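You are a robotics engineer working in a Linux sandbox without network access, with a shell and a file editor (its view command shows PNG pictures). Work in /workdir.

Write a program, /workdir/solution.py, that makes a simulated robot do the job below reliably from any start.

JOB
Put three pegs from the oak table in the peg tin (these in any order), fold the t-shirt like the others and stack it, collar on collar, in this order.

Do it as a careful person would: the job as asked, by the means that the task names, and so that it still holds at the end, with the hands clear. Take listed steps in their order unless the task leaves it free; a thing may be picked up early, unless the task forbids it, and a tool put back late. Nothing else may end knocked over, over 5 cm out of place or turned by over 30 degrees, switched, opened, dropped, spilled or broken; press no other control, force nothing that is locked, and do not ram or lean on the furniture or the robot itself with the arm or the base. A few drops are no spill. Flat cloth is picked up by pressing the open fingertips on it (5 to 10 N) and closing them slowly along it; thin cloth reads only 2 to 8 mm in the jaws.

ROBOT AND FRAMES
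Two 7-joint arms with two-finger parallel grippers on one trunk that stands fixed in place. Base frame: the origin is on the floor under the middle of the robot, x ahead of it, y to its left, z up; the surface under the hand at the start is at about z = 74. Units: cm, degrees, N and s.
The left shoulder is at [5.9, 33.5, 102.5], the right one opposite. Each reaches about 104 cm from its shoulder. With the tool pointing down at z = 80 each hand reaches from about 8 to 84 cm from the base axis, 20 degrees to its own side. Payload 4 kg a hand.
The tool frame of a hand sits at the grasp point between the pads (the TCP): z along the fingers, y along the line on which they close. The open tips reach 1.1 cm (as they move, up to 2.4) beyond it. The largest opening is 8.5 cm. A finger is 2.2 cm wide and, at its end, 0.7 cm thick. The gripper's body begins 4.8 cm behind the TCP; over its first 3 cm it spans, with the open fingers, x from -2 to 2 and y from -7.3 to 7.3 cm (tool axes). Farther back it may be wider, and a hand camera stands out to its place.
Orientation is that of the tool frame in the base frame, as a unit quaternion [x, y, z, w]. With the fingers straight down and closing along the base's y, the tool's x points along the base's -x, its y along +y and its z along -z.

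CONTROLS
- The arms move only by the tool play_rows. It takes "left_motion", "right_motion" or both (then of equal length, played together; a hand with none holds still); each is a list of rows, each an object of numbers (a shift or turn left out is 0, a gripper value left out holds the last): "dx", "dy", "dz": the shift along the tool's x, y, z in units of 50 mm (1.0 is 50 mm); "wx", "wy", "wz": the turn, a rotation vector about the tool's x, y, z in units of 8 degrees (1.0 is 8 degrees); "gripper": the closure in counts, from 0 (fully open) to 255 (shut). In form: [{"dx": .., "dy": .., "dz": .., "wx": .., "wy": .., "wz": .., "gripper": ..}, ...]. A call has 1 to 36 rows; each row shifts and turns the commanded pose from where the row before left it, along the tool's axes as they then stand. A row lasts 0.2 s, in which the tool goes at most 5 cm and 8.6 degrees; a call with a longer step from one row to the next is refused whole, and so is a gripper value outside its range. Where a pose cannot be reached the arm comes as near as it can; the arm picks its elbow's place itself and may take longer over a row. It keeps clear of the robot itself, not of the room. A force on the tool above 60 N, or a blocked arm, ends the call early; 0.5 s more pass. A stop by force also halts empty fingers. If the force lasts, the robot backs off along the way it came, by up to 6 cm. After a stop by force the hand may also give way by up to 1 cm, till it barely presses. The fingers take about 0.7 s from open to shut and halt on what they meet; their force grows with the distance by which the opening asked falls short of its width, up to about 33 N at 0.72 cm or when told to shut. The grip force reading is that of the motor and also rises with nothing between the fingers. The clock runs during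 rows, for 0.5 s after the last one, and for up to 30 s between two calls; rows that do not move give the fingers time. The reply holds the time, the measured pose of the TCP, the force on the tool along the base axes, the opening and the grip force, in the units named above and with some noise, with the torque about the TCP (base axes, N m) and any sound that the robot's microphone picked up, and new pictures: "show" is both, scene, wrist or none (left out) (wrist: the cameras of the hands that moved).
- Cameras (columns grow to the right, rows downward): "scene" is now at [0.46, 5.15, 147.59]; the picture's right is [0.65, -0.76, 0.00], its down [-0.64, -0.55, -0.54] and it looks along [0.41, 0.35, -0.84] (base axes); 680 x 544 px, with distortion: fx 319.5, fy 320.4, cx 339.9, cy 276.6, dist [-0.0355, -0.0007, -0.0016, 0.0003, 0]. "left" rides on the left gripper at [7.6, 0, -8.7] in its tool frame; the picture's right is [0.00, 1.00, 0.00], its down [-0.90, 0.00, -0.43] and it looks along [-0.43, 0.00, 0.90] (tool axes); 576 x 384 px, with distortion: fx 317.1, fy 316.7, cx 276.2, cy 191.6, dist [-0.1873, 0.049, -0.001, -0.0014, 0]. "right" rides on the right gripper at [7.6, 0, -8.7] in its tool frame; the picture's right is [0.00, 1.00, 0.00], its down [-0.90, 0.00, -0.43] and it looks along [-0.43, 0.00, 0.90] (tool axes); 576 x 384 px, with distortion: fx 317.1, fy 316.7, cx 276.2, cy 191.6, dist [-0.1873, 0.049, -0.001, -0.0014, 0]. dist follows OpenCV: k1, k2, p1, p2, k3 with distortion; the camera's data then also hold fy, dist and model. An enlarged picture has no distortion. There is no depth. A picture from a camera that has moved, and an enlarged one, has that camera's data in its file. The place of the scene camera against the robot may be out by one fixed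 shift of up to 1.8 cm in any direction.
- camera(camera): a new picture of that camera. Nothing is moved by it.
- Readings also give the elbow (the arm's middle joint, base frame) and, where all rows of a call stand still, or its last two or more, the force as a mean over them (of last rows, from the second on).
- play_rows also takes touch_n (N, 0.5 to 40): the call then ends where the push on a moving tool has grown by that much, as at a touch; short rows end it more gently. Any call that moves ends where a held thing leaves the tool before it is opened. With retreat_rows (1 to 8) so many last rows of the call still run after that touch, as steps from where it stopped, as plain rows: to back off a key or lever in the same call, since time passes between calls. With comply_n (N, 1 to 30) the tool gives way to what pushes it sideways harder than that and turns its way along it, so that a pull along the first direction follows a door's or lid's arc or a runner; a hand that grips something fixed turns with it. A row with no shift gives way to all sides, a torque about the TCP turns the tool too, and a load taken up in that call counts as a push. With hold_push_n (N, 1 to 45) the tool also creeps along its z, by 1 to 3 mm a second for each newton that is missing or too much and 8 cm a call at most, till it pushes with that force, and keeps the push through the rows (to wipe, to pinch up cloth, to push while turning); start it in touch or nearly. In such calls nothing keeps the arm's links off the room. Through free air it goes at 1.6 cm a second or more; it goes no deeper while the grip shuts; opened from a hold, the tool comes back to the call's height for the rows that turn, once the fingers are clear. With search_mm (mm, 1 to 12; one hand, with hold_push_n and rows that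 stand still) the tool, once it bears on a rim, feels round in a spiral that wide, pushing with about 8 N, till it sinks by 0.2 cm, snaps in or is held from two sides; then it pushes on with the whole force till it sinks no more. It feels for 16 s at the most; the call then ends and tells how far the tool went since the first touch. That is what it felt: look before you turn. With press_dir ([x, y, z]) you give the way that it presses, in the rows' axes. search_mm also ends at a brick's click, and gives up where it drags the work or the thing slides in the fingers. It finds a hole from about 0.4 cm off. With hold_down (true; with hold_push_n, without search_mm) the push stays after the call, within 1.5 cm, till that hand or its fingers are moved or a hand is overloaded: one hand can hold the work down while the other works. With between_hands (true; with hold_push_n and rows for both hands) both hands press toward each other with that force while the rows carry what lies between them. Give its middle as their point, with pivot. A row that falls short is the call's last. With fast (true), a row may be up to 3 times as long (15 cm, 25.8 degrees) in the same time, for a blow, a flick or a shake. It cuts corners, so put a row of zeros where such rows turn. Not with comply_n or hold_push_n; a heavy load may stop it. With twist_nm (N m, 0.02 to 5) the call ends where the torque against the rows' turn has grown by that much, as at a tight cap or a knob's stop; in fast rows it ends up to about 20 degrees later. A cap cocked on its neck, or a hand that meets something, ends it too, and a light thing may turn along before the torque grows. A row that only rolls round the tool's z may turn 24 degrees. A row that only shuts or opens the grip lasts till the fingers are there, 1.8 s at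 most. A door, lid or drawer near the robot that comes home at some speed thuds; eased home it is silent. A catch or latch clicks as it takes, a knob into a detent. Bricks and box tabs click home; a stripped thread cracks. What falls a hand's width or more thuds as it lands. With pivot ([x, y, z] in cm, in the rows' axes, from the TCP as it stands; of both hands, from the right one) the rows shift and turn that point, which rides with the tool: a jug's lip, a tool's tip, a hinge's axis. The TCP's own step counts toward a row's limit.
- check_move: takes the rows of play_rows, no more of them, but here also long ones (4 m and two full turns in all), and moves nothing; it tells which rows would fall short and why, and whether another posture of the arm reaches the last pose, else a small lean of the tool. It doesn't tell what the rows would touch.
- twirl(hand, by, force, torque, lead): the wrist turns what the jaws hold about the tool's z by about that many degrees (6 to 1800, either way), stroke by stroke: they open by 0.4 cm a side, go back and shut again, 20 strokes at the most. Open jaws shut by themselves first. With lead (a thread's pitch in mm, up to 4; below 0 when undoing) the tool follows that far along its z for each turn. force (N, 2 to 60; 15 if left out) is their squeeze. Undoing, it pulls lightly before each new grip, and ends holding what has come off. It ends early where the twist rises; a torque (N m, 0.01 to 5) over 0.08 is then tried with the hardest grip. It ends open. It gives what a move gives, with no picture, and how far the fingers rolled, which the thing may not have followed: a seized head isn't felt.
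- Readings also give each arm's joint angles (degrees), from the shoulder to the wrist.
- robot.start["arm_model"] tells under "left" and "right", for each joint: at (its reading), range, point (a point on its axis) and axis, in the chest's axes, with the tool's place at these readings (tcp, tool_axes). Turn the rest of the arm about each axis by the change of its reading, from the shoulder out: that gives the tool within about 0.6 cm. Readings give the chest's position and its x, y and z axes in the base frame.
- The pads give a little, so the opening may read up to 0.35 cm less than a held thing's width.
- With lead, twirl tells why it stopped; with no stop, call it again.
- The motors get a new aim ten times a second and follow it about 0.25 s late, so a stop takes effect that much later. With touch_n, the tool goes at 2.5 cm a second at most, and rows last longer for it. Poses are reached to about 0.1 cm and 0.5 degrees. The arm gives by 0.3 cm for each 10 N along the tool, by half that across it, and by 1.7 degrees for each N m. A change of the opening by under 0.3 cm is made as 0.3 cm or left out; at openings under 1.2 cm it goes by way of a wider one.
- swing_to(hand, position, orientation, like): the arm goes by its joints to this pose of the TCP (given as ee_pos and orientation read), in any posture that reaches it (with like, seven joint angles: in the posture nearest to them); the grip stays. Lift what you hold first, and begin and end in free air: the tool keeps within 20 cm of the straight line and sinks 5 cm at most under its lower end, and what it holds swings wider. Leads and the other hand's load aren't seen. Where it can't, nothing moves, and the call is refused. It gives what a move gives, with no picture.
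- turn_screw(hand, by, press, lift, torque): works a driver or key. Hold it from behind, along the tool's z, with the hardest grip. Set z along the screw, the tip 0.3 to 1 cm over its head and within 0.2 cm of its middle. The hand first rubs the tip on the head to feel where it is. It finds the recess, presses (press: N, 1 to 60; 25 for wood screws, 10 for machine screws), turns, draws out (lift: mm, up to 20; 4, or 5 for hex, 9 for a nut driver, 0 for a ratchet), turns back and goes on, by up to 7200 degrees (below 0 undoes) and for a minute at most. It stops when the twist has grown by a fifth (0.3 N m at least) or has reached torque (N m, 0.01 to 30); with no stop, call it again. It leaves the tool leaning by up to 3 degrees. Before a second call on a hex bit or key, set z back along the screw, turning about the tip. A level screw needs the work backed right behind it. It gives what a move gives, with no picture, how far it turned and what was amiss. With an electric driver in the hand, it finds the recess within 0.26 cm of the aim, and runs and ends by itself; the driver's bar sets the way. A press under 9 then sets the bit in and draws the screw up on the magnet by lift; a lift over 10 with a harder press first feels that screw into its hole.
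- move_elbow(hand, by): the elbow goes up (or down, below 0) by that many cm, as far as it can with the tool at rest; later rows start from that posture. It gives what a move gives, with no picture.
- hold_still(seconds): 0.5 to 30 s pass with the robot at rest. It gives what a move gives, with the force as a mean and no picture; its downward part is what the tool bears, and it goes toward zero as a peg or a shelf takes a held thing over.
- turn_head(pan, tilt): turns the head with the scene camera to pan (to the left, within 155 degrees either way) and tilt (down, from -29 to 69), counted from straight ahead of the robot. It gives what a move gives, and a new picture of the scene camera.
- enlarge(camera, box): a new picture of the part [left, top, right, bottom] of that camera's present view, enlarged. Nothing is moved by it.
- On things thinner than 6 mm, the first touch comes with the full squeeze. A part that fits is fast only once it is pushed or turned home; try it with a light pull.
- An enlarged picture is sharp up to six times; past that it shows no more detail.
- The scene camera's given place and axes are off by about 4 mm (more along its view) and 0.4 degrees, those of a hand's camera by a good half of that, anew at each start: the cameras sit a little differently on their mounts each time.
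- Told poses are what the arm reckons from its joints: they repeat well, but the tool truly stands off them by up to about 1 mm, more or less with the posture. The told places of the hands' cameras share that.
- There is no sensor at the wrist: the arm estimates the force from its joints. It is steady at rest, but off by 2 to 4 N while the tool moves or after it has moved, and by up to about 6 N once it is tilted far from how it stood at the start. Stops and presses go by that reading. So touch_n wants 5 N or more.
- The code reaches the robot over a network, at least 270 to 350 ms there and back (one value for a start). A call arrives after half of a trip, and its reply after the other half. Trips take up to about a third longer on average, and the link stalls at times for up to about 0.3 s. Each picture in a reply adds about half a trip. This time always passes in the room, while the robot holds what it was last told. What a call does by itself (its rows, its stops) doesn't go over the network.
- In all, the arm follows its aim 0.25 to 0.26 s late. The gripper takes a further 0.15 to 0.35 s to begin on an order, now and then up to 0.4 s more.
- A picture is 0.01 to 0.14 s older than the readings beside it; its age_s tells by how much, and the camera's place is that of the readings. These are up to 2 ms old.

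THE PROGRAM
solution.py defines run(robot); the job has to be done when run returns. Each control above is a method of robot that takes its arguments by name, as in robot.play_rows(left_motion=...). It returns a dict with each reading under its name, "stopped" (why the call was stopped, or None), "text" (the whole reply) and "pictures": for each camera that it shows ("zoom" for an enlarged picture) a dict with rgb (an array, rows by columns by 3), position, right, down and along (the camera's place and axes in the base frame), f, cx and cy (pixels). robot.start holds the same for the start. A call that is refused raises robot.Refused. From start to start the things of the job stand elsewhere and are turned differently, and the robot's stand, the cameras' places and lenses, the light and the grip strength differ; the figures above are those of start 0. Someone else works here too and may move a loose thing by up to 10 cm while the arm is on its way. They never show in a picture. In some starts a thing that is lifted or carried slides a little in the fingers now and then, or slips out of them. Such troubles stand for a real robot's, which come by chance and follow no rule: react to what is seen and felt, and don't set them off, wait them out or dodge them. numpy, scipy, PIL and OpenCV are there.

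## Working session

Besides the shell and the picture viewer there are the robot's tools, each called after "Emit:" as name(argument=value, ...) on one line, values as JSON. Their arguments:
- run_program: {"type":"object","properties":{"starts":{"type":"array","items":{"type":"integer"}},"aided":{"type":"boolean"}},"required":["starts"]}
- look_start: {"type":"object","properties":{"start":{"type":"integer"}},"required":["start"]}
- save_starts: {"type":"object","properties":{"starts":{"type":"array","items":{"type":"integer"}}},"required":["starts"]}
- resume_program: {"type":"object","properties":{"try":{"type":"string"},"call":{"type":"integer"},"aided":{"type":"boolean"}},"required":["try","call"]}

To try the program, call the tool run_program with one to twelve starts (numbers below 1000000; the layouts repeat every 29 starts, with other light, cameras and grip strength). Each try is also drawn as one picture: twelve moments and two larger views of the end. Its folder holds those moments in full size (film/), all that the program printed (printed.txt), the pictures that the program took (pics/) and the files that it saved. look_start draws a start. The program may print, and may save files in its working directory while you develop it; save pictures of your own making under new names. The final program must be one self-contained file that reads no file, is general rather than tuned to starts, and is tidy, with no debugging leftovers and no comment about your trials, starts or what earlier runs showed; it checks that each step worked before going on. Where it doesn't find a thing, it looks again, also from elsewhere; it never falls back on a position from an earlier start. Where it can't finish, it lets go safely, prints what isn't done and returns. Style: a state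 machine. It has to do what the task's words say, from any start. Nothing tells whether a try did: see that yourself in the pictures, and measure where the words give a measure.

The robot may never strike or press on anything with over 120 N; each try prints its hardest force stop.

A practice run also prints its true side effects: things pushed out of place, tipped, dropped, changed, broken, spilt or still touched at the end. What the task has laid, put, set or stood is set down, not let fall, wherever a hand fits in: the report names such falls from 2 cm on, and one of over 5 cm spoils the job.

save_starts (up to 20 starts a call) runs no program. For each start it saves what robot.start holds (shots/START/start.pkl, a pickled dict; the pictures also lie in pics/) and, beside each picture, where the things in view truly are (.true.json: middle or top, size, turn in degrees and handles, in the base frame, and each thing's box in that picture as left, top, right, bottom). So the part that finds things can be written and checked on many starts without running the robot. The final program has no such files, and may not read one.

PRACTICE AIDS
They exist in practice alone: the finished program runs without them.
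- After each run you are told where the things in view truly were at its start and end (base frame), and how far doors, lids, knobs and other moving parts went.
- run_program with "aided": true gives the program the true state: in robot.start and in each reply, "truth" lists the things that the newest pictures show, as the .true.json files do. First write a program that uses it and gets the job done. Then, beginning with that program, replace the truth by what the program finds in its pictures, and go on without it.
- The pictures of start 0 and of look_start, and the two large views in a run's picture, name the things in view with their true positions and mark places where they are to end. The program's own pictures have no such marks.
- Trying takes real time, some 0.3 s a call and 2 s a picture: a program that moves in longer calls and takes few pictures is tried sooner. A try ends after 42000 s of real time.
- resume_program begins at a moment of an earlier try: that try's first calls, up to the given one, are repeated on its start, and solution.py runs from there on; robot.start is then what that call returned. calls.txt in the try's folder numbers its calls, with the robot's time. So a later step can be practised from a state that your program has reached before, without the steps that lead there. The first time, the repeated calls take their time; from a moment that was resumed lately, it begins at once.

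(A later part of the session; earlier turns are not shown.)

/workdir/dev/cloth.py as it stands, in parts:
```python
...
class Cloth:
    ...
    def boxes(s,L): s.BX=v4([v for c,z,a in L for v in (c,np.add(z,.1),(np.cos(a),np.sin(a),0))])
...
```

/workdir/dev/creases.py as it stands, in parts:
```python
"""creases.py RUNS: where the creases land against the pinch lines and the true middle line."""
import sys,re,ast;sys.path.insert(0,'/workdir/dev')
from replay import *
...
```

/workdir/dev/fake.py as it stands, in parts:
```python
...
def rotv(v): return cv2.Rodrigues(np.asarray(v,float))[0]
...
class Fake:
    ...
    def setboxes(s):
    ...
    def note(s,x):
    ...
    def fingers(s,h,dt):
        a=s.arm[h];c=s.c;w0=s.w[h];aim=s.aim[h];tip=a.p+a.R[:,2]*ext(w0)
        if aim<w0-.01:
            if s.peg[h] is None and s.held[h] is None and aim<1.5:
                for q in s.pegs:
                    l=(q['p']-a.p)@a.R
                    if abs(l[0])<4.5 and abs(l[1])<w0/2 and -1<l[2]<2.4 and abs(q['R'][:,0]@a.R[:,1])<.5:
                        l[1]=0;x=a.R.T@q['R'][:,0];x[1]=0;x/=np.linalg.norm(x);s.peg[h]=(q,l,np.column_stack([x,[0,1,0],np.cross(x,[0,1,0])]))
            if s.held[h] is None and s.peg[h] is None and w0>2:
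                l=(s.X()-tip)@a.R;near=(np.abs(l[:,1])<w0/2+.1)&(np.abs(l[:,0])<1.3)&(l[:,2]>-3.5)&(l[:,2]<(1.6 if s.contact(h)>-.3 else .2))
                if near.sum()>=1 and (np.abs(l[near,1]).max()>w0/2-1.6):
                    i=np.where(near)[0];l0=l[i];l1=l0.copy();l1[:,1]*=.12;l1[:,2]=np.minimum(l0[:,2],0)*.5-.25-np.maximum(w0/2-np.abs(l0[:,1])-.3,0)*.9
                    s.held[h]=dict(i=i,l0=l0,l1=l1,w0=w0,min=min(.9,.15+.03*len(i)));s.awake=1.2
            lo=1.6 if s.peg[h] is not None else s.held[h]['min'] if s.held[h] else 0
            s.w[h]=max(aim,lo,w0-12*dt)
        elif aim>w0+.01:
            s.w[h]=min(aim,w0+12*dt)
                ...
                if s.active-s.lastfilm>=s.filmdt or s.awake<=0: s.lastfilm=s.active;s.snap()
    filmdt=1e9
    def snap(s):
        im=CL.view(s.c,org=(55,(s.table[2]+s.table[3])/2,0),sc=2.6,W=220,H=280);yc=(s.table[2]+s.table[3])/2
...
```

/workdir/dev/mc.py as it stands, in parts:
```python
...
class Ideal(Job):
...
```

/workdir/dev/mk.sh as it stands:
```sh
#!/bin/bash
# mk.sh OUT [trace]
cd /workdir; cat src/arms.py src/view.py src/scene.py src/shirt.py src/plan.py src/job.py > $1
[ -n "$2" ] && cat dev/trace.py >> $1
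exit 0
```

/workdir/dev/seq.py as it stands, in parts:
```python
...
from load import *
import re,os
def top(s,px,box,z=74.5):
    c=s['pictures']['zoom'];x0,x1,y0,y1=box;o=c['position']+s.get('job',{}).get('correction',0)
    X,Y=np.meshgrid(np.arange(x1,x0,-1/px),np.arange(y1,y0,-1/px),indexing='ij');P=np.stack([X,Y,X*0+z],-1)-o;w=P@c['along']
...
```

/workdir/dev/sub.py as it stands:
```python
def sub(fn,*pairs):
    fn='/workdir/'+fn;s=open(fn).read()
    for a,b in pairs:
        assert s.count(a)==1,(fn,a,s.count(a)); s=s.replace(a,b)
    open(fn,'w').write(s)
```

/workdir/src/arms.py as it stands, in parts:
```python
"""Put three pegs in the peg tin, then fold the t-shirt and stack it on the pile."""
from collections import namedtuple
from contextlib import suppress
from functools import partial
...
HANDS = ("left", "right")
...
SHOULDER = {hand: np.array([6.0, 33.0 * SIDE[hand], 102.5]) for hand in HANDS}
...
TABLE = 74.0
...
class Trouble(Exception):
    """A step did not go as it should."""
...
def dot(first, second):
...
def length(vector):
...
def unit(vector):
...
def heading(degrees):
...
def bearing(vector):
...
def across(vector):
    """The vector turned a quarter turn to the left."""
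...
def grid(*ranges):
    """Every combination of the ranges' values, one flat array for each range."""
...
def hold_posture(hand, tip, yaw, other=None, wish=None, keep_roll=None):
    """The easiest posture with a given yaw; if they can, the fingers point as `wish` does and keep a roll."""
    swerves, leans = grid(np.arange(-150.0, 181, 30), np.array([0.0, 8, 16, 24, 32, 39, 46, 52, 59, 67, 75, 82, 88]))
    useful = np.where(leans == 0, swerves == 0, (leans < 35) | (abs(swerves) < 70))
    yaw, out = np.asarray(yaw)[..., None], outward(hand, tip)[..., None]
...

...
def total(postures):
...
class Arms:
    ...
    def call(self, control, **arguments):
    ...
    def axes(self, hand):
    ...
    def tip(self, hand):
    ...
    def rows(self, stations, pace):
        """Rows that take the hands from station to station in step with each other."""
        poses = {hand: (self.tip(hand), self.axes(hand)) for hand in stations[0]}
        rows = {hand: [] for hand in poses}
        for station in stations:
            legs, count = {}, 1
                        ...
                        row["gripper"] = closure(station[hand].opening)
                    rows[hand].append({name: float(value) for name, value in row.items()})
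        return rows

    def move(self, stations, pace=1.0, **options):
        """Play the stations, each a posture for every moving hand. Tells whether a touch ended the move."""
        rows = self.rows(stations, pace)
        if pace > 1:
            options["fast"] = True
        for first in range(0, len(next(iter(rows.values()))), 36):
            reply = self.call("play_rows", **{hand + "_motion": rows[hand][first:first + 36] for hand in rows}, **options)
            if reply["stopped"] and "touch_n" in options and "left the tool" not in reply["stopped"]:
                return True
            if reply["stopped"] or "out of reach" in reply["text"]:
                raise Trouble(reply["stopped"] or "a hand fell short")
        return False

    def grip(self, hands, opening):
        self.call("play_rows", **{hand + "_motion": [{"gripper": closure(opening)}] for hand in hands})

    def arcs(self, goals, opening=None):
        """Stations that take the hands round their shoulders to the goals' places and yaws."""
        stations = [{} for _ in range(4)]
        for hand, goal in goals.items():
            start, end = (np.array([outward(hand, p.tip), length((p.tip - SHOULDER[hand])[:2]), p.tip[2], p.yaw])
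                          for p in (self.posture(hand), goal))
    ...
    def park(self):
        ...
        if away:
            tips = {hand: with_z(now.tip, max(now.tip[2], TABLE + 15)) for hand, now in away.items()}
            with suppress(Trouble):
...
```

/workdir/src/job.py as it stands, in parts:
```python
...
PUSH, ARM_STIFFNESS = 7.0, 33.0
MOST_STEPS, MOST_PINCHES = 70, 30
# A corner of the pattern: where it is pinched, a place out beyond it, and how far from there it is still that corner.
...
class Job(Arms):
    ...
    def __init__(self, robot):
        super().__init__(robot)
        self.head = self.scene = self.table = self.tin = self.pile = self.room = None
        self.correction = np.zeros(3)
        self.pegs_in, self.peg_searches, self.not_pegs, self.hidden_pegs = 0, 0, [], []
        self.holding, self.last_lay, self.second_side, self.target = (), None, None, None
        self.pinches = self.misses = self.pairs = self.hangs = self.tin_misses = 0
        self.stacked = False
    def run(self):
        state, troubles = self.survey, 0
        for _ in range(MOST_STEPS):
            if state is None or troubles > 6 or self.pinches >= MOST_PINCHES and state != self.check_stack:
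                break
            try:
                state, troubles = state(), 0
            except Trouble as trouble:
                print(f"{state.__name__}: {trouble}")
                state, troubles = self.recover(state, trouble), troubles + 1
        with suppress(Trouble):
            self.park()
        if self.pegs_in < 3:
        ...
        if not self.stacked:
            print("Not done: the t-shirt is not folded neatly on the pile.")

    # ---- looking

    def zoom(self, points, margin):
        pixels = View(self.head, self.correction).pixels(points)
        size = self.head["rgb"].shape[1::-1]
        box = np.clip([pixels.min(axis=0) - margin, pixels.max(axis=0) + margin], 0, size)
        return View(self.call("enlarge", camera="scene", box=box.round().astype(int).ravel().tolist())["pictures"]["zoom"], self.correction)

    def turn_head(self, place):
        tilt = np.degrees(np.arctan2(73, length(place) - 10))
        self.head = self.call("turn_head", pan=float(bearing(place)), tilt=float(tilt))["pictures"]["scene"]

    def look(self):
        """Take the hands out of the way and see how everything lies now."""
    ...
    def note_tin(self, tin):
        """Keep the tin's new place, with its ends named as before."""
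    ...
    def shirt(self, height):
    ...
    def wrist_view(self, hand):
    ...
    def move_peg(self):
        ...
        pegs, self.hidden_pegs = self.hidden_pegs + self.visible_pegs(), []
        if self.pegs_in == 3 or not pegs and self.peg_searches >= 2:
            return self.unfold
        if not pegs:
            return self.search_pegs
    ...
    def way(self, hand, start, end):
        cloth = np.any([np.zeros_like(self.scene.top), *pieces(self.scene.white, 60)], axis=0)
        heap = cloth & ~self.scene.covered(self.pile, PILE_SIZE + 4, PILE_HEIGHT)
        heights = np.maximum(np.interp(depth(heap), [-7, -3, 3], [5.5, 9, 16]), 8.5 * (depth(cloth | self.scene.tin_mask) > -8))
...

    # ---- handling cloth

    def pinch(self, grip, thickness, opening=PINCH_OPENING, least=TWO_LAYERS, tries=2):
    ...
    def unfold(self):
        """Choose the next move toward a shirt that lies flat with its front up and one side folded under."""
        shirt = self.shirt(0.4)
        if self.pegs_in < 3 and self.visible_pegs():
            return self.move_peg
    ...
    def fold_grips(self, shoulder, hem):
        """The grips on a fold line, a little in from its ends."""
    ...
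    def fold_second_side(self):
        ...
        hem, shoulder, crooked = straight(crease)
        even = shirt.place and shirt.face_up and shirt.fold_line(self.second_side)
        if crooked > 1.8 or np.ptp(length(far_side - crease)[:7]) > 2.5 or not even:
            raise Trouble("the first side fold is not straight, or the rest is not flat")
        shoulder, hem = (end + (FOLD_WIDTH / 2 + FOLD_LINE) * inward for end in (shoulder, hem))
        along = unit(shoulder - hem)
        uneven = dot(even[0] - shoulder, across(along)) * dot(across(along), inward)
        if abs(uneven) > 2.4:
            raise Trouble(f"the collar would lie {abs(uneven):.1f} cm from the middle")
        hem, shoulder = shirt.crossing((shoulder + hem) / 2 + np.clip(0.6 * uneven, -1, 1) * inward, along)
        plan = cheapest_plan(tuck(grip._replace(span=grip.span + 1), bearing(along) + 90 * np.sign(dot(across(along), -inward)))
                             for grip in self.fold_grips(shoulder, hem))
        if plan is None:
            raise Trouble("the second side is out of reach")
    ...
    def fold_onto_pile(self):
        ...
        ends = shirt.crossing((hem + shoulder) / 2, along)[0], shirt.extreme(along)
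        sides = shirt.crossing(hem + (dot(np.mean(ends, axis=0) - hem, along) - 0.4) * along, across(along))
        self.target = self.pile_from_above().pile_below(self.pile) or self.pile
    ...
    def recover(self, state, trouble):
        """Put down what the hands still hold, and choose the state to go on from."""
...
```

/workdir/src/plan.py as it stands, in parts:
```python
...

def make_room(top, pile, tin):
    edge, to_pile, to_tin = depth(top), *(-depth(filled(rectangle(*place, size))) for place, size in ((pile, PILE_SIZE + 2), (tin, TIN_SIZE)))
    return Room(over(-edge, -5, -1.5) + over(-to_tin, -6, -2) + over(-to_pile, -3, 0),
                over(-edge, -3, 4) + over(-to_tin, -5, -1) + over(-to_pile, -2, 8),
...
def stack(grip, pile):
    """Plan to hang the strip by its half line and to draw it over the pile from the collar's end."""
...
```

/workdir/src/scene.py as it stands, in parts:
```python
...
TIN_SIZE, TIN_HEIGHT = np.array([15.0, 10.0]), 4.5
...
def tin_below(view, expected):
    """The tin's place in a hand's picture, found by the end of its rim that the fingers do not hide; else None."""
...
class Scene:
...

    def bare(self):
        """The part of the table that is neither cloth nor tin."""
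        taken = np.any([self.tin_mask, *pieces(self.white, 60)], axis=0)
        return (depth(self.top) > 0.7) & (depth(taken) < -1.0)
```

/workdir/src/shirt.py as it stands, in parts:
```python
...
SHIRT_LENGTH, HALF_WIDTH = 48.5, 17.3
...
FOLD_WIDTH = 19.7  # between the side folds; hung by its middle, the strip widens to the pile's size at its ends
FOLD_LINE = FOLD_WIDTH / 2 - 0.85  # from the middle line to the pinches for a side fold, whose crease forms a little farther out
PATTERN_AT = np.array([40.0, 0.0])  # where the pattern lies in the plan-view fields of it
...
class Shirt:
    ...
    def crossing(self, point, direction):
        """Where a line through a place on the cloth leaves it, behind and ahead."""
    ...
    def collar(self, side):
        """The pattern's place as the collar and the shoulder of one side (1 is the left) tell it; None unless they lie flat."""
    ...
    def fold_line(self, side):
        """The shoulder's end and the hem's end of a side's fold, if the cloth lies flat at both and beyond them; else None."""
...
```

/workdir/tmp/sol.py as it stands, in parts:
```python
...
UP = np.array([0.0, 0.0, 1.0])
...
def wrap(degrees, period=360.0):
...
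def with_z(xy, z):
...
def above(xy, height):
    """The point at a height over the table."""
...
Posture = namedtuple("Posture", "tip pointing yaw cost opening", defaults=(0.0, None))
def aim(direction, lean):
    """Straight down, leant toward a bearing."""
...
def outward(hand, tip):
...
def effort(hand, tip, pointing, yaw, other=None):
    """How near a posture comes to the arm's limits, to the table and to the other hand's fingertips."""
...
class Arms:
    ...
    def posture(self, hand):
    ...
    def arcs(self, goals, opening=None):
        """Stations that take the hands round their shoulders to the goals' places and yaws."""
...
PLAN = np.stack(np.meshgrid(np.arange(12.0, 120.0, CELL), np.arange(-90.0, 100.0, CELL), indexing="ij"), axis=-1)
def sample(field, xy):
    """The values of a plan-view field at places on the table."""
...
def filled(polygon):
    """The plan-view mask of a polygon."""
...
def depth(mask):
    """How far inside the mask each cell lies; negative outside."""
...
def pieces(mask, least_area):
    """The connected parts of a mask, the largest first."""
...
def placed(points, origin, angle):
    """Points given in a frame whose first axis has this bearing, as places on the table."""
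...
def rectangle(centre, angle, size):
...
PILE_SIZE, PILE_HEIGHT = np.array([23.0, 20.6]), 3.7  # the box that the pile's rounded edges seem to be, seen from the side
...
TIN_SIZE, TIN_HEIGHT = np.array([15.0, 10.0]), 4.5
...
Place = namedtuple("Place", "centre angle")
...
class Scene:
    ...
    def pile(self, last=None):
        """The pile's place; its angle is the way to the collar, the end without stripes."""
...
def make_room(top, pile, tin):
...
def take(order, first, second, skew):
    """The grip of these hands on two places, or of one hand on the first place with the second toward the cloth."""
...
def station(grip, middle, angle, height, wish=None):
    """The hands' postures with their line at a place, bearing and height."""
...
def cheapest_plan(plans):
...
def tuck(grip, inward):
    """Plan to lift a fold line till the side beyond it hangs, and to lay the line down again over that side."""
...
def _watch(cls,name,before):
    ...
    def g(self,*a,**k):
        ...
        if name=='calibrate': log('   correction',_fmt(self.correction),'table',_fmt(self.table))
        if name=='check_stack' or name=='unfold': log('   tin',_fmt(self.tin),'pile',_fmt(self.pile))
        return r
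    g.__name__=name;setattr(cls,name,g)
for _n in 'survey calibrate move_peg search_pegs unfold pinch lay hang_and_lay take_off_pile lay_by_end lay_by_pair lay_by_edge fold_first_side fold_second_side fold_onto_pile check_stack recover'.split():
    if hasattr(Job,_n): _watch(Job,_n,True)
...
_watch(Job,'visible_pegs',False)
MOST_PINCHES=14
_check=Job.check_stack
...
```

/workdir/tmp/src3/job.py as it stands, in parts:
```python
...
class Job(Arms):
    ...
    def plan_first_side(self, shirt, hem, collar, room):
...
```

```bash
cd /workdir; mkdir -p old8; cp src/*.py old8/; cat > /tmp/e.py <<'E'
import sys;sys.path.insert(0,'/workdir/dev')
from sub import sub
sub('src/arms.py',
('from collections import namedtuple\n','import re\nfrom collections import namedtuple\n'),
('''    swerves, leans = grid(np.arange(-150.0, 181, 30), np.array([0.0, 8, 16, 24, 32, 39, 46, 52, 59, 67, 75, 82, 88]))
''','''    swerves, leans = grid(np.arange(-180.0, 180, 30 if keep_roll is None else 10), np.array([0.0, 8, 16, 24, 32, 39, 46, 52, 59, 67, 75, 82, 88]))
'''),
('''        """Rows that take the hands from station to station in step with each other."""
        poses = {hand: (self.tip(hand), self.axes(hand)) for hand in stations[0]}
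        rows = {hand: [] for hand in poses}
''','''        """Rows that take the hands from station to station in step with each other, and how many it takes to each station."""
        poses = {hand: (self.tip(hand), self.axes(hand)) for hand in stations[0]}
        rows, counts = {hand: [] for hand in poses}, []
'''),
('''                    rows[hand].append({name: float(value) for name, value in row.items()})
        return rows
''','''                    rows[hand].append({name: float(value) for name, value in row.items()})
            counts.append(count)
        return rows, np.cumsum(counts)
'''),
('''        """Play the stations, each a posture for every moving hand. Tells whether a touch ended the move."""
        rows = self.rows(stations, pace)
        if pace > 1:
            options["fast"] = True
        for first in range(0, len(next(iter(rows.values()))), 36):
            reply = self.call("play_rows", **{hand + "_motion": rows[hand][first:first + 36] for hand in rows}, **options)
            if reply["stopped"] and "touch_n" in options and "left the tool" not in reply["stopped"]:
                return True
            if reply["stopped"] or "out of reach" in reply["text"]:
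                raise Trouble(reply["stopped"] or "a hand fell short")
        return False
''','''        """Play the stations, each a posture for every moving hand. Tells whether a touch ended the move.

        Where a hand falls only a little short of a row, the move goes on from there.
        """
        if pace > 1:
            options["fast"] = True
        for _ in range(10):
            rows, ends = self.rows(stations, pace)
            reply = self.call("play_rows", **{hand + "_motion": rows[hand][:36] for hand in rows}, **options)
            if reply["stopped"] and "touch_n" in options and "left the tool" not in reply["stopped"]:
                return True
            short = re.search(r"row (\\d+)[^\\n]*short by ([\\d.]+) cm", reply["text"])
            if reply["stopped"] or "out of reach" in reply["text"] and not (short and float(short[2]) < 3.5):
                break
            stations = [station for station, end in zip(stations, ends) if end > (int(short[1]) if short else 36)]
            if not stations:
                return False
        raise Trouble(reply["stopped"] or "a hand fell short")
'''),
('max(now.tip[2], TABLE + 15)','max(now.tip[2], TABLE + 24)'),
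)
sub('src/shirt.py',
('FOLD_LINE = FOLD_WIDTH / 2 - 0.85  # from the middle line to the pinches for a side fold, whose crease forms a little farther out',
 'FIRST_CREASE, SECOND_CREASE = 0.55, 0.85  # how far beyond the pinches the creases of the side folds form\nFOLD_LINE = FOLD_WIDTH / 2 - FIRST_CREASE  # from the middle line to the pinches'))
sub('src/job.py',
('MOST_STEPS, MOST_PINCHES = 70, 30','MOST_STEPS, MOST_PINCHES = 90, 40'),
('''        even = shirt.place and shirt.face_up and shirt.fold_line(self.second_side)
        if crooked > 1.8 or np.ptp(length(far_side - crease)[:7]) > 2.5 or not even:
            raise Trouble("the first side fold is not straight, or the rest is not flat")
        shoulder, hem = (end + (FOLD_WIDTH / 2 + FOLD_LINE) * inward for end in (shoulder, hem))
        along = unit(shoulder - hem)
        uneven = dot(even[0] - shoulder, across(along)) * dot(across(along), inward)
        if abs(uneven) > 2.4:
            raise Trouble(f"the collar would lie {abs(uneven):.1f} cm from the middle")
        hem, shoulder = shirt.crossing((shoulder + hem) / 2 + np.clip(0.6 * uneven, -1, 1) * inward, along)
        plan = cheapest_plan(tuck(grip._replace(span=grip.span + 1), bearing(along) + 90 * np.sign(dot(across(along), -inward)))
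                             for grip in self.fold_grips(shoulder, hem))
''','''        flat = shirt.place and shirt.face_up and shirt.fold_line(self.second_side)
        if crooked > 1.8 or np.ptp(length(far_side - crease)[:7]) > 2.5 or not flat:
            raise Trouble("the first side fold is not straight, or the rest is not flat")
        along = unit(shoulder - hem)
        inward = across(along) * np.sign(dot(across(along), inward))
        uneven = dot(placed([[SHIRT_LENGTH - 2.5, 0]], *shirt.collar(self.second_side))[0] - shoulder, inward) - FOLD_WIDTH / 2
        if abs(uneven) > 1.9:
            raise Trouble(f"the collar would lie {abs(uneven):.1f} cm from the middle")
        hem, shoulder = shirt.crossing((shoulder + hem) / 2 + (FOLD_WIDTH - SECOND_CREASE + 0.5 * uneven) * inward, along)
        plan = cheapest_plan(tuck(grip._replace(span=grip.span + 1), bearing(-inward)) for grip in self.fold_grips(shoulder, hem))
'''),
('- hem, along) - 0.4) * along','- hem, along) + 0.5) * along'),
)
E
python3 /tmp/e.py; cat dev/creases.py; cat > /tmp/t.py <<'E'
import sys;sys.path.insert(0,'/workdir/dev')
from mc import *
def one(L):
    j=Ideal(L);out=[]
    for tin in (j.tin,Place(np.array([110.,-80]),0.)):
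        room=make_room(j.scene.top,j.pile,tin);cs=[]
        for side in (1,-1):
            best=99
            for order in (HANDS,HANDS[::-1]):
                c=np.array([52.,20*np.sign(j.heap[1]-j.pile.centre[1])*0]);a=(j.pile.angle+(40 if order==HANDS else -40))
                g=take(order,c+20*heading(a),c-20*heading(a),25);p=plan_first_side(g,room,j.pile,side);best=min(best,p.cost-total(g.postures))
            cs.append(best)
        reach=np.maximum(*(length(PLAN-SHOULDER[h][:2]) for h in HANDS))
        free=j.scene.top&~filled(rectangle(*j.pile,PILE_SIZE+2))&~filled(rectangle(*tin,TIN_SIZE))
        r=np.minimum(depth(free),(92-reach)+18).max()
        out.append((np.round(cs,1).tolist(),round(float(r),1)))
    print(L,*out,flush=True)
from multiprocessing import Pool
Pool(2).map(one,range(29),1)
E
export OMP_NUM_THREADS=1 OPENBLAS_NUM_THREADS=1; time python3 /tmp/t.py
```

```text
"""creases.py RUNS: where the creases land against the pinch lines and the true middle line."""
import sys,re,ast;sys.path.insert(0,'/workdir/dev')
from replay import *
for d in sys.argv[1:]:
    state=None;ev=[];look=None
    for l in open(d+'/log.txt'):
        m=re.match(r'#(\d+) enlarge',l)
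        if m: look=int(m[1])
        if l.startswith('== fold_'): state=l.split()[1]
        if l.startswith(('== unfold','== lay_by')): state=None
        if l.startswith('== pinch') and state: ev.append([state,look,ast.literal_eval(l[9:])])
        if l.startswith("== lay (") and state and ev: ev[-1].append(ast.literal_eval(l[7:]))
    for a,b,c in zip(ev,ev[1:],ev[2:]):
        if [a[0],b[0],c[0]]!=['fold_first_side','fold_second_side','fold_onto_pile'] or len(b)<4: continue
        out=[]
        for e,prev in((b,a),(c,b)):
            j=Replay(f'{d}/st{e[1]:03d}.pkl');sh=j.shirt(1.0 if e is b else 1.2);p=prev[3];j.last_lay=Lay(0,None,[(np.array(p[3][0]),p[3][1],1)],p[5])
            E=j.folded_edges(sh);W=[t for t in j.st.get('truth',[]) if t['name']=='white t-shirt'];out.append((E,np.array(W[0]['neck'][:2]) if W else np.full(2,np.nan),heading(p[5])))
        (E1,n1,inw),(E2,n2,inw2)=out
        off=lambda p,line:float(dot(p-straight(line)[0],across(unit(straight(line)[1]-straight(line)[0])))*np.sign(dot(across(straight(line)[1]-straight(line)[0]),inw)))
        pin=np.array(b[2][1]);w=length(E2[0]-E2[1])
        print(d[5:],'neck-crease1 %.1f'%off(n1,E1[0]),'pinch2-crease1 %.1f'%off(pin,E1[0]),'width med %.1f'%np.median(w),'ends',w[[1,7,-2]].round(1),'neck from crease1 %.1f crease2 %.1f'%(off(n2,E2[1]),-off(n2,E2[0])))
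0 ([3.6, 5.2], 25.4) ([3.0, 5.2], 25.4)
1 ([1.9, 2.0], 36.1) ([1.9, 2.1], 36.1)
3 ([2.7, 2.1], 29.1) ([2.6, 2.1], 29.1)
2 ([1.6, 1.7], 34.9) ([1.6, 1.8], 34.9)
4 ([1.8, 1.8], 33.5) ([1.8, 1.8], 33.5)
5 ([3.5, 4.4], 25.8) ([3.2, 3.4], 25.8)
7 ([1.6, 1.7], 29.9) ([1.6, 1.7], 29.9)
6 ([6.7, 6.3], 24.1) ([3.1, 2.9], 27.4)
8 ([2.7, 2.2], 34.0) ([2.6, 2.3], 34.3)
9 ([1.7, 1.8], 28.6) ([1.6, 1.6], 35.6)
10 ([2.9, 2.2], 29.1) ([2.8, 2.2], 29.1)
11 ([2.8, 2.4], 27.2) ([2.4, 2.1], 33.6)
12 ([1.7, 1.7], 32.1) ([1.6, 1.7], 32.1)
13 ([1.8, 1.8], 33.6) ([1.6, 1.7], 35.6)
15 ([2.1, 1.8], 28.6) ([2.0, 1.8], 28.6)
14 ([1.5, 1.7], 29.4) ([1.5, 1.7], 29.4)
17 ([2.0, 1.9], 32.6) ([2.0, 1.9], 32.6)
16 ([1.8, 1.9], 35.1) ([1.8, 1.8], 35.1)
18 ([1.9, 1.8], 33.2) ([1.9, 1.8], 33.2)
19 ([1.7, 1.8], 35.7) ([1.7, 1.6], 36.1)
20 ([1.7, 1.8], 35.4) ([1.7, 1.8], 35.4)
21 ([1.5, 1.7], 33.9) ([1.5, 1.7], 33.9)
22 ([4.1, 5.1], 25.4) ([3.0, 2.6], 32.1)
23 ([10.0, 10.5], 21.0) ([4.2, 3.2], 27.7)
24 ([1.8, 1.9], 28.6) ([1.6, 1.7], 34.9)
25 ([1.9, 1.7], 33.6) ([1.9, 1.7], 33.6)
26 ([4.1, 3.9], 27.4) ([2.2, 2.6], 28.4)
27 ([2.3, 2.1], 31.4) ([1.8, 1.8], 31.4)
28 ([3.4, 3.2], 30.4) ([2.8, 2.8], 30.4)
real	0m58.936s
user	1m47.178s
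sys	0m1.243s
```

```bash
cd /workdir; cat > /tmp/e.py <<'E'
import sys;sys.path.insert(0,'/workdir/dev')
from sub import sub
sub('src/plan.py',
('''def make_room(top, pile, tin):
    edge, to_pile, to_tin = depth(top), *(-depth(filled(rectangle(*place, size))) for place, size in ((pile, PILE_SIZE + 2), (tin, TIN_SIZE)))
''','''def distances(top, pile, tin):
    """How far each place is from the table's edge, the pile and the tin."""
    return depth(top), *(-depth(filled(rectangle(*place, size))) for place, size in ((pile, PILE_SIZE + 2), (tin, TIN_SIZE)))


def blocked_spot(top, pile, tin):
    """The best spot to spread the shirt on, if the tin takes room from it that is needed; else None."""
    edge, to_pile, to_tin = distances(top, pile, tin)
    radii = np.min([edge, to_pile, *(110 - length(PLAN - SHOULDER[hand][:2]) for hand in HANDS)], axis=0)
    if np.minimum(radii, to_tin).max() > min(26.5, radii.max() - 2):
        return None
    return PLAN[np.unravel_index(radii.argmax(), radii.shape)]


def plan_slide(scene, tin, goals, costs, hands=HANDS):
    """The hand, its posture on a long wall of the tin and the shift that slide the tin, clear of the cloth, to the best of the goals."""
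    to_cloth, shifts = -depth(scene.cloth()), goals - tin.centre
    ways, floor = np.linspace(0, 1, 21)[:, None, None] * shifts, np.stack(grid(*[np.linspace(-0.5, 0.5, 5)] * 2), axis=-1) * TIN_SIZE
    gaps = sample(np.minimum(to_cloth, depth(scene.top) + 1), ways[..., None, :] + placed(floor, *tin)).min(axis=-1)
    costs, options = costs + 10 * (min(gaps[0, 0], 1.5) - gaps).max(axis=0).clip(0), []
    for hand, wall, flip, lean in product(hands, (0.5, -0.5), (0, 180), (-15, 0, 15, 30)):
        tip = above(tin.centre + wall * TIN_SIZE[1] * heading(tin.angle + 90), TIN_HEIGHT - 1.8)
        yaw = outward(hand, tip) + wrap(tin.angle + flip - outward(hand, tip))
        totals = costs + effort(hand, tip + with_z(ways[::10], 0), aim(yaw, lean), yaw).sum(axis=0) + (lean / 40) ** 2
        totals += (4 - sample(to_cloth, tip[:2] + ways).min(axis=0)).clip(0)
        options.append((totals.min(), hand, Posture(tip, aim(yaw, lean), yaw), shifts[totals.argmin()]))
    cost, *best = min(options, key=lambda option: option[0])
    if cost > 15:
        raise Trouble("there is no clear way for the tin")
    return best


def make_room(top, pile, tin):
    edge, to_pile, to_tin = distances(top, pile, tin)
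'''))
sub('src/scene.py',
('''    def bare(self):
        """The part of the table that is neither cloth nor tin."""
        taken = np.any([self.tin_mask, *pieces(self.white, 60)], axis=0)
        return (depth(self.top) > 0.7) & (depth(taken) < -1.0)
''','''    def cloth(self):
        return np.any([np.zeros_like(self.top), *pieces(self.white, 60)], axis=0)

    def bare(self):
        """The part of the table that is neither cloth nor tin."""
        return (depth(self.top) > 0.7) & (depth(self.cloth() | self.tin_mask) < -1.0)
'''))
sub('src/job.py',
('''        self.head = self.scene = self.table = self.tin = self.pile = self.room = None
''','''        self.head = self.scene = self.table = self.tin = self.tin_home = self.pile = self.room = None
'''),
('self.hangs = self.tin_misses = 0','self.hangs = self.tin_misses = self.slides = 0'),
('''        state, troubles = self.survey, 0
        for _ in range(MOST_STEPS):
            if state is None or troubles > 6 or self.pinches >= MOST_PINCHES and state != self.check_stack:
                break
            try:
                state, troubles = state(), 0
            except Trouble as trouble:
                print(f"{state.__name__}: {trouble}")
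                state, troubles = self.recover(state, trouble), troubles + 1
        with suppress(Trouble):
''','''        self.work_from(self.survey)
        self.work_from(self.return_tin)
        with suppress(Trouble):
'''),
('''            print("Not done: the t-shirt is not folded neatly on the pile.")
''','''            print("Not done: the t-shirt is not folded neatly on the pile.")
        if self.tin_home:
            print("Not done: the tin is not back in its place.")

    def work_from(self, state):
        troubles = 0
        for _ in range(MOST_STEPS):
            try:
                state, troubles = state(), 0
            except Trouble as trouble:
                print(f"{state.__name__}: {trouble}")
                state, troubles = self.recover(state, trouble), troubles + 1
            if state is None or troubles > 6:
                return
'''),
('''        if self.pegs_in == 3 or not pegs and self.peg_searches >= 2:
            return self.unfold
''','''        if self.pegs_in == 3 or not pegs and self.peg_searches >= 2:
            return self.make_way
'''),
('''        cloth = np.any([np.zeros_like(self.scene.top), *pieces(self.scene.white, 60)], axis=0)
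''','''        cloth = self.scene.cloth()
'''),
('''    # ---- handling cloth
''','''    # ---- the tin

    def make_way(self):
        """If the tin leaves too little room to spread the shirt, slide it aside."""
        spot = blocked_spot(self.scene.top, self.pile, self.tin)
        if spot is None or self.slides >= 3:
            return self.unfold
        goals = PLAN[::5, ::5][self.scene.top[::5, ::5]]
        self.slide_tin(goals, (52 - length(goals - spot)).clip(0) / 4 + length(goals - self.tin.centre) / 50)
        self.look()
        return self.make_way

    def return_tin(self):
        if self.tin_home is None:
            return None
        self.look()
        if length(self.tin.centre - self.tin_home.centre) < 2:
            self.tin_home = None
        elif self.slides < 8:
            self.slide_tin(self.tin_home.centre[None], 0)
            return self.return_tin
        return None

    def slide_tin(self, goals, costs):
        """Take the tin by a wall and slide it to the best of some places."""
        self.slides += 1
        hand, grip, _ = plan_slide(self.scene, self.tin, goals, costs)
        self.move(self.arcs({hand: grip._replace(tip=grip.tip + 13 * UP)}, 3.6), 1.5)
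        self.move([{hand: grip._replace(tip=above(self.tin.centre, 9))}])
        self.note_tin(tin_below(self.wrist_view(hand), self.tin))
        _, grip, shift = plan_slide(self.scene, self.tin, goals, costs, [hand])
        self.move([{hand: grip._replace(tip=grip.tip + rise * UP)} for rise in (6, 3)])
        if self.move([{hand: grip}], 0.2, touch_n=8):
            raise Trouble("a finger came down on the tin")
        self.tin_home, self.tin = self.tin_home or self.tin, self.tin._replace(centre=self.tin.centre + shift)
        try:
            self.grip([hand], 0)
            self.move([{hand: grip._replace(tip=grip.tip + with_z(shift, 0.1))}], 0.4)
        finally:
            self.grip([hand], 3)
        self.move([{hand: self.posture(hand)._replace(tip=self.tip(hand) + 6 * UP)}])

    # ---- handling cloth
'''),
('''        shirt = self.shirt(0.4)
''','''        if self.pinches >= MOST_PINCHES:
            return None
        shirt = self.shirt(0.4)
'''),
)
E
python3 /tmp/e.py; sed -n 150,230p dev/fake.py; cat dev/replay.py
```

```text
            i,j=[s.held[h]['i'] for h in HANDS];c=s.c;over=np.linalg.norm(c.X[i,None,:3]-c.X[j,:3],axis=2)-np.linalg.norm(c.uv[i,None]-c.uv[j],axis=2)
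            f=max(0,over.max()+.5)*2.5;u=s.arm['right'].p-s.arm['left'].p;u/=np.linalg.norm(u);s.F['left']+=u*f;s.F['right']-=u*f
            if f>14: s.note(f'overstretch {f:.0f}')
    def clash(s):
        A,B=[s.arm[h].balls(s.w[h]) for h in HANDS];gap=(np.linalg.norm(A[:,None,:3]-B[:,:3],axis=2)-A[:,3:]-B[:,3]).min()
        for b in np.vstack([A[18:],B[18:]]):
            if b[2]<86 and b[3]>1.5:
                for j,(c,sz,a) in enumerate(s.boxes[:3]):
                    l=np.abs((b[:3]-c-[0,0,74])@rotv([0,0,a]))-sz
                    if np.linalg.norm(np.maximum(l,0))<b[3]: s.note(f'body hits box{j}')
        return gap
    def play_rows(s,left_motion=None,right_motion=None,show=None,touch_n=None,fast=False,hold_push_n=None,press_dir=None):
        M={h:m for h,m in zip(HANDS,(left_motion,right_motion)) if m};n=len(next(iter(M.values())));k=3 if fast else 1
        if n>36 or any(len(m)!=n for m in M.values()): raise s.Refused('rows')
        D={h:np.array([[r.get(x,0) for x in('dx','dy','dz','wx','wy','wz')] for r in m])*[5,5,5,8,8,8] for h,m in M.items()}
        for d in D.values():
            if np.linalg.norm(d[:,:3],axis=1).max()>5*k or np.linalg.norm(d[:,3:],axis=1).max()>8.6*k: raise s.Refused(f'step too long {np.linalg.norm(d[:,:3],axis=1).max()} {np.linalg.norm(d[:,3:],axis=1).max()}')
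        s.tick(.2);cmd={h:(s.arm[h].p.copy(),s.arm[h].R.copy()) for h in M};s.forces();F0={h:s.F[h].copy() for h in M};stop=None;text=''
        for i in range(n):
            m=2 if not touch_n else max(2,int(np.ceil(max(np.linalg.norm(d[i,:3]) for d in D.values())/.25)))
            for h in M:
                if 'gripper' in M[h][i]:
                    if not 0<=M[h][i]['gripper']<=255: raise s.Refused('gripper')
                    s.aim[h]=8.5*(1-M[h][i]['gripper']/255)
            if all(not d[i].any() for d in D.values()) and any('gripper' in M[h][i] for h in M): m=7
            for j in range(1,m+1):
                for h in M:
                    p,R=cmd[h];a=s.arm[h]
                    if hold_push_n: p[2]-=np.clip((hold_push_n/33-s.contact(h))*.6,-.16,.16)
                    a.q,e=a.ik(p+R@D[h][i,:3]*j/m,R@rotv(np.radians(D[h][i,3:])*j/m),a.q);a.upd()
                    if e>.5: text=f'{h} hand out of reach row {i} q={a.q.round()} p={a.p.round()}'
                if s.clash()<1: text='hand out of reach: would meet the other arm'
                s.tick(.1);s.forces()
                if touch_n and any(np.linalg.norm(s.F[h]-F0[h])>touch_n for h in M): stop='touch'
                if any(np.linalg.norm(s.F[h])>60 for h in M): stop='force';s.note('FORCE STOP')
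                if stop: break
            if text: s.note(text)
            if stop or text: break
            cmd={h:(p+R@D[h][i,:3],R@rotv(np.radians(D[h][i,3:]))) for h,(p,R) in cmd.items()}
        s.tick(.8);s.forces()
        return s.reply(stop,text,{'both':['scene',*M],'scene':['scene'],'wrist':list(M)}.get(show,()))
    def swing_to(s,hand,position,orientation,like=None):
        a=s.arm[hand];q,e=a.ik(np.array(position),Rot.from_quat(orientation).as_matrix(),np.array(like,float))
        if e>.3: raise s.Refused('swing')
        a.q=q;a.upd();s.sm[hand]=(a.p.copy(),a.R.copy());s.tick(1.5);s.t+=6;return s.reply()
    def turn_head(s,pan,tilt): s.head=[pan,tilt];s.tick(1.5);return s.reply(cams=['scene'])
    def hold_still(s,seconds): s.tick(seconds+.4);return s.reply()
    def camera(s,camera): s.tick(.5);return s.reply(cams=[camera])
    def enlarge(s,camera,box): s.tick(.5);r=s.reply();r['pictures']={'zoom':s.picture(camera,box)};return r
def sheet(ims,cols):
    ims=list(ims)+[ims[0]*0]*(-len(ims)%cols);return np.vstack([np.hstack(ims[i:i+cols]) for i in range(0,len(ims),cols)])
"""replay: a Job at a recorded look, with the moves left out."""
import sys,types;sys.path.insert(0,'/workdir/dev')
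from load import *
G=build('arms','view','scene','shirt','plan','job');globals().update(G)
class Replay(Job):
    def __init__(s,f):
        st=pickle.load(open(f,'rb'));Job.__init__(s,types.SimpleNamespace(start=st));j=st['job']
        s.table,s.correction,s.tin,s.pile=j['table'],j['correction'],Place(*j['tin']),Place(*j['pile']);s.pegs_in=3;s.st=st
    def park(s): pass
    def zoom(s,*a): return View(s.st['pictures']['zoom'],s.correction)
    def pinch(s,grip,*a): pass
    def lay(s,plan,taut=0): s.last_lay=plan
def gap(postures):
    P=[]
    for hand,p in postures.items():
        e,w=arm_joints(hand,p.tip,p.pointing);P.append(np.stack([a+(b-a)*t for a,b in((SHOULDER[hand],e),(e,w),(w,p.tip-9*p.pointing)) for t in(0,.25,.5,.75)]))
    return length(P[0][:,None]-P[1]).min()
def tell(plan):
    print('cost',round(float(plan.cost),1),list(plan.grip.postures),'grip',plan.grip.middle.round(),round(float(plan.grip.angle)),'end',plan.stops[-1][0].round(),round(float(plan.stops[-1][1])),'back',round(float(plan.back)))
    for s in plan.stops:
        st=station(plan.grip,*s);print('  ',[(h[0],p.tip.round().tolist(),round(float(p.cost),1)) for h,p in st.items()],len(st)>1 and round(gap(st),1))
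```

```bash
cd /workdir; cat > /tmp/e.py <<'E'
import sys;sys.path.insert(0,'/workdir/dev')
from sub import sub
sub('src/job.py',
('''        spot = blocked_spot(self.scene.top, self.pile, self.tin)
''','''        self.look()
        spot = blocked_spot(self.scene.top, self.pile, self.tin)
'''),
('''        self.look()
        return self.make_way
''','''        return self.make_way
'''))
sub('dev/fake.py',
("        for j,(c,sz,a) in enumerate(s.boxes[:3]):\n            l=(p[:2]-c[:2])","        for j,(c,sz,a) in enumerate(s.boxes[:2 if s.tinheld else 3]):\n            l=(p[:2]-c[:2])"),
("    filmdt=1e9\n","    filmdt=1e9;tinheld=None\n"),
("        if aim<w0-.01:\n","""        l=(tip[:2]-s.tin[0])@rotv([0,0,np.radians(s.tin[1])])[:2,:2]
        if aim<.1 and w0>2.7 and not s.tinheld and s.peg[h] is None and tip[2]<78 and abs(l[0])<6 and abs(abs(l[1])-5)<1.6: s.tinheld=[h,tip[:2].copy()];s.note(f'tin held {l.round(1)}')
        if s.tinheld and s.tinheld[0]==h:
            d=tip[:2]-s.tinheld[1];s.tinheld[1]=tip[:2].copy()
            for q in s.pegs:
                if np.linalg.norm(q['p'][:2]-s.tin[0])<5: q['p'][:2]+=d
            s.tin=(np.array(s.tin[0])+d,s.tin[1]);s.setboxes()
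            if aim>2 and w0>2.5: s.tinheld=None;s.note(f'tin left at {s.tin[0].round(1)}')
        if aim<w0-.01:
"""),
("text=f'{h} hand out of reach row {i} q={a.q.round()} p={a.p.round()}'","text=f'{h} hand out of reach row {i+1} q={a.q.round()} p={a.p.round()} short by {e:.1f} cm'"))
sub('dev/trace.py',("survey calibrate move_peg","make_way return_tin slide_tin survey calibrate move_peg"),("MOST_PINCHES=14","MOST_PINCHES=13"),
("if name=='check_stack' or name=='unfold':","if name in('check_stack','unfold','make_way','return_tin'):"))
E
python3 /tmp/e.py; grep -n "tin" dev/cam.py | head; dev/mk.sh tmp/sol.py 1; export OMP_NUM_THREADS=1 OPENBLAS_NUM_THREADS=1; time python3 dev/dry.py 23 6 2>&1 | cut -c1-600; grep -A3 "slide_tin\|return_tin\|make_way" tmp/dry23/log.txt | cut -c1-200 | head -40
```

```text
48:        R=rotv([0,0,np.radians(f.tin[1])]);c=np.array([*f.tin[0],76.25])
6 t 409 active 76 real 142 shift [-0.6 -1.5  0.3] pegs 3 x -10.8..11.8 y -11.3..13.5 z -0.6..4.0 neck [ 0.  11.6  0.5] [(137.7, 'tin held [-0.2  4.9]'), (144.1, 'tin left at [ 39.4 -18.5]'), (393.8, 'tin held [-0.2  4.9]'), (400.1, 'tin left at [40.1 14. ]')]
return_tin: there is no clear way for the tin
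return_tin: there is no clear way for the tin
return_tin: there is no clear way for the tin
return_tin: there is no clear way for the tin
return_tin: there is no clear way for the tin
return_tin: there is no clear way for the tin
return_tin: there is no clear way for the tin
Not done: the t-shirt is not folded neatly on the pile.
Not done: the tin is not back in its place.
23 t 566 active 155 real 267 shift [-0.1 -0.9 -0. ] pegs 3 x -57.0..-15.3 y -31.1..14.5 z -4.0..0.0 neck [-28.4 -10.7  -3.5] [(134.2, 'tin held [-0.1  5. ]'), (141.0, 'tin left at [ 43.2 -18.6]'), (253.6, 'overstretch 15'), (254.2, 'overstretch 14'), (283.2, 'overstretch 15'), (283.3, 'overstretch 16'), (284.1, 'overstretch 17'), (284.7, 'overstretch 16')]
== make_way
#55 enlarge
   TRUE [[57.9, 31.5, 74.4], [55.3, 40.1, 74.1], [67.0, 41.7, 74.1], [67.8, 23.8, 74.1]] [70.1, 33.2, 74.6] 0 85.6
== slide_tin
#56 play_rows15 ['fast'] t=127.9 real=27 l:[47.5, 16.2, 89.7] ln16 j3=-53 F[0.9, -0.5, 0.2] o3.6 
#57 play_rows2 [] t=129.3 real=27 l:[52.4, 17.0, 83.0] ln0 j3=-46 F[-1.6, 0.7, -0.2] o3.6 
#58 camera
--
== make_way
#65 play_rows3 ['fast'] t=145.2 real=27 l:[38.3, -19.6, 98.0] ln16 j3=-47 F[0.6, 0.7, -0.2] o3.0 
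#66 play_rows19 ['fast'] t=150.0 real=27 l:[20.2, 76.8, 103.9] ln16 j3=-5 F[0.5, 0.0, -0.3] o3.0 
#67 enlarge
--
== return_tin
#225 play_rows3 ['fast'] t=558.5 real=263 l:[82.0, 29.9, 98.0] ln32 j3=-12 F[-0.1, 0.8, -0.5] o3.0 r:[69.5, 1.7, 98.0] ln32 j3=-21 F[-0.8, -0.4, 0.3] o3.0 
#226 play_rows17 ['fast'] t=562.9 real=263 l:[20.2, 76.7, 104.0] ln16 j3=-3 F[0.9, 0.6, -1.4] o3.0 r:[20.3, -76.8, 104.1] ln16 j3=6 F[0.8, -0.2, 0.5] o3.0 
#227 enlarge
--
== slide_tin
!! slide_tin: there is no clear way for the tin
!! return_tin: there is no clear way for the tin
== recover
== return_tin
#228 enlarge
   TRUE [[84.7, 27.1, 75.0], [61.2, 40.9, 75.6], [40.4, 21.8, 75.4], [69.9, 5.3, 75.9]] [58.8, 14.9, 74.6] 0 78.1
== slide_tin
!! slide_tin: there is no clear way for the tin
!! return_tin: there is no clear way for the tin
== recover
== return_tin
#229 enlarge
   TRUE [[84.7, 27.1, 75.0], [61.2, 40.9, 75.6], [40.4, 21.8, 75.4], [69.9, 5.3, 75.9]] [58.8, 14.9, 74.6] 0 78.1
== slide_tin
!! slide_tin: there is no clear way for the tin
!! return_tin: there is no clear way for the tin
== recover
== return_tin
#230 enlarge
   TRUE [[84.7, 27.1, 75.0], [61.2, 40.9, 75.6], [40.4, 21.8, 75.4], [69.9, 5.3, 75.9]] [58.8, 14.9, 74.6] 0 78.1
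== slide_tin
real	4m27.212s
user	6m41.861s
sys	0m2.496s
```

```bash
cd /workdir; grep "^==\|^!!\|match\|fold_line\|widths" tmp/dry23/log.txt | grep -v "== hang_and\|move_peg" | cut -c1-170 | sed -n 1,120p
```

```text
== survey
== calibrate
== make_way
== slide_tin
== make_way
== unfold
   match[] -> [None, '.'] 0.4s
== lay_by_end
== pinch ('l', [65.2, 24.8], -12.5, 0.0, 0.0)
== lay ('cost', 0.1, 'end', [[45.5, 5.0], -12.5, 1.0], 'back', 77.5)
== unfold
   match[] -> [None, '.'] 0.4s
== lay_by_pair
== pinch ('r/l', [47.0, 28.9], -90.7, 47.8, 0.1)
== lay ('cost', 1.3, 'end', [[42.5, 20.5], -90.7, 1.0], 'back', -0.7)
== unfold
   match[] -> [None, '.'] 0.5s
== lay_by_pair
== pinch ('r/l', [58.4, 12.5], -141.8, 41.2, 0.1)
== lay ('cost', 1.4, 'end', [[42.5, 20.5], -91.8, 1.0], 'back', -1.8)
== unfold
   match[] -> [[[73.4, 9.8], 168.0], '.'] 0.6s
== fold_first_side
   fold_line[1] -> None 0.0s
   fold_line[-1] -> None 0.0s
== lay_by_edge
== pinch ('l/r', [58.4, 32.4], 154.4, 31.9, 1.6)
== lay ('cost', 3.7, 'end', [[77.5, 19.5], 69.4, 1.0], 'back', 159.4)
== unfold
   match[] -> [[[57.1, 6.4], 78.0], '.'] 0.7s
== fold_first_side
   fold_line[1] -> None 0.0s
   fold_line[-1] -> None 0.0s
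== lay_by_edge
== pinch ('l/r', [78.0, 19.6], 69.4, 31.2, 0.8)
== lay ('cost', 4.1, 'end', [[76.0, 19.5], 59.4, 1.0], 'back', 149.4)
== unfold
   match[] -> [[[53.0, 9.2], 69.0], '.'] 0.7s
== fold_first_side
   fold_line[1] -> None 0.0s
   fold_line[-1] -> None 0.0s
== lay_by_edge
== pinch ('l/r', [44.4, 28.1], 83.3, 27.9, 0.1)
== lay ('cost', 1.5, 'end', [[44.0, 31.5], 78.3, 1.0], 'back', -11.7)
== unfold
   match[] -> [[[55.2, 11.5], 75.0], '.'] 0.7s
== fold_first_side
   fold_line[1] -> None 0.0s
   fold_line[-1] -> None 0.0s
== lay_by_edge
== pinch ('l/r', [77.6, 24.4], 57.4, 32.9, 0.8)
== lay ('cost', 2.1, 'end', [[74.5, 19.0], 62.4, 1.0], 'back', 152.4)
== unfold
   match[] -> [[[52.5, 4.7], 78.0], '.'] 0.7s
== fold_first_side
   fold_line[1] -> None 0.0s
   fold_line[-1] -> None 0.0s
== lay_by_edge
== pinch ('l/r', [41.2, 24.5], 91.1, 26.0, 0.1)
== lay ('cost', 1.7, 'end', [[44.0, 31.0], 81.1, 1.0], 'back', -8.9)
== unfold
   match[] -> [[[52.0, 1.4], 78.0], '.'] 0.6s
== fold_first_side
   fold_line[1] -> None 0.0s
   fold_line[-1] -> None 0.0s
== lay_by_edge
== pinch ('r/l', [64.6, 37.6], 166.0, 40.4, 1.9)
== lay ('cost', 7.9, 'end', [[63.0, 38.0], 186.0, 1.0], 'back', 276.0)
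== unfold
   match[] -> [[[59.3, 7.6], 87.0], '.'] 0.7s
== lay_by_pair
== pinch ('l/r', [76.8, 24.4], 65.1, 38.5, 0.7)
== lay ('cost', 2.0, 'end', [[41.0, 20.5], 90.1, 1.0], 'back', 0.1)
== unfold
   match[] -> [[[46.7, -7.3], 72.0], '.'] 0.5s
== lay_by_edge
== pinch ('r/l', [60.4, 28.9], 155.9, 39.7, 1.2)
== lay ('cost', 6.6, 'end', [[62.5, 7.0], 195.9, 1.0], 'back', 105.9)
== unfold
   match[] -> [[[61.6, 5.6], 105.0], '.'] 0.6s
== fold_first_side
   fold_line[1] -> None 0.0s
   fold_line[-1] -> None 0.0s
== lay_by_edge
== pinch ('l/r', [42.9, 15.0], 94.0, 25.1, 0.1)
== lay ('cost', 2.4, 'end', [[42.5, 30.0], 84.0, 1.0], 'back', -6.0)
== unfold
   match[] -> [[[57.0, 15.8], 87.0], '.'] 0.6s
== fold_first_side
   fold_line[1] -> None 0.0s
   fold_line[-1] -> None 0.0s
== lay_by_edge
== pinch ('l/r', [72.2, 31.4], 98.7, 26.6, 1.1)
== lay ('cost', 3.2, 'end', [[77.0, 16.5], 63.7, 1.0], 'back', 153.7)
== unfold
== return_tin
== slide_tin
!! slide_tin: there is no clear way for the tin
!! return_tin: there is no clear way for the tin
== recover
== return_tin
== slide_tin
!! slide_tin: there is no clear way for the tin
!! return_tin: there is no clear way for the tin
== recover
== return_tin
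== slide_tin
!! slide_tin: there is no clear way for the tin
!! return_tin: there is no clear way for the tin
== recover
== return_tin
== slide_tin
!! slide_tin: there is no clear way for the tin
!! return_tin: there is no clear way for the tin
== recover
== return_tin
== slide_tin
!! slide_tin: there is no clear way for the tin
!! return_tin: there is no clear way for the tin
== recover
```

```bash
cd /workdir; cat dev/seq2.py; export OMP_NUM_THREADS=1 OPENBLAS_NUM_THREADS=1; python3 dev/seq2.py tmp/dry23
```

```text
"""seq2.py RUN: all top views of one run, five a row."""
from seq import *
ims=row(sys.argv[1],0,len(looks(sys.argv[1])),3.6)
cv2.imwrite('tmp/a.png',sheet(ims,5))Traceback (most recent call last):
  File "/workdir/dev/seq2.py", line 3, in <module>
    ims=row(sys.argv[1],0,len(looks(sys.argv[1])),3.6)
  File "/workdir/dev/seq.py", line 24, in row
    x,y=s['job']['table'];ims.append(label(top(s,px,(x-38,x+32,y-eval(os.environ.get('R','24')),y+52)),f"{d.split('start')[1]} #{n}"))
                                                                                                          ~~~~~~~~~~~~~~~~^^^
IndexError: list index out of range
```

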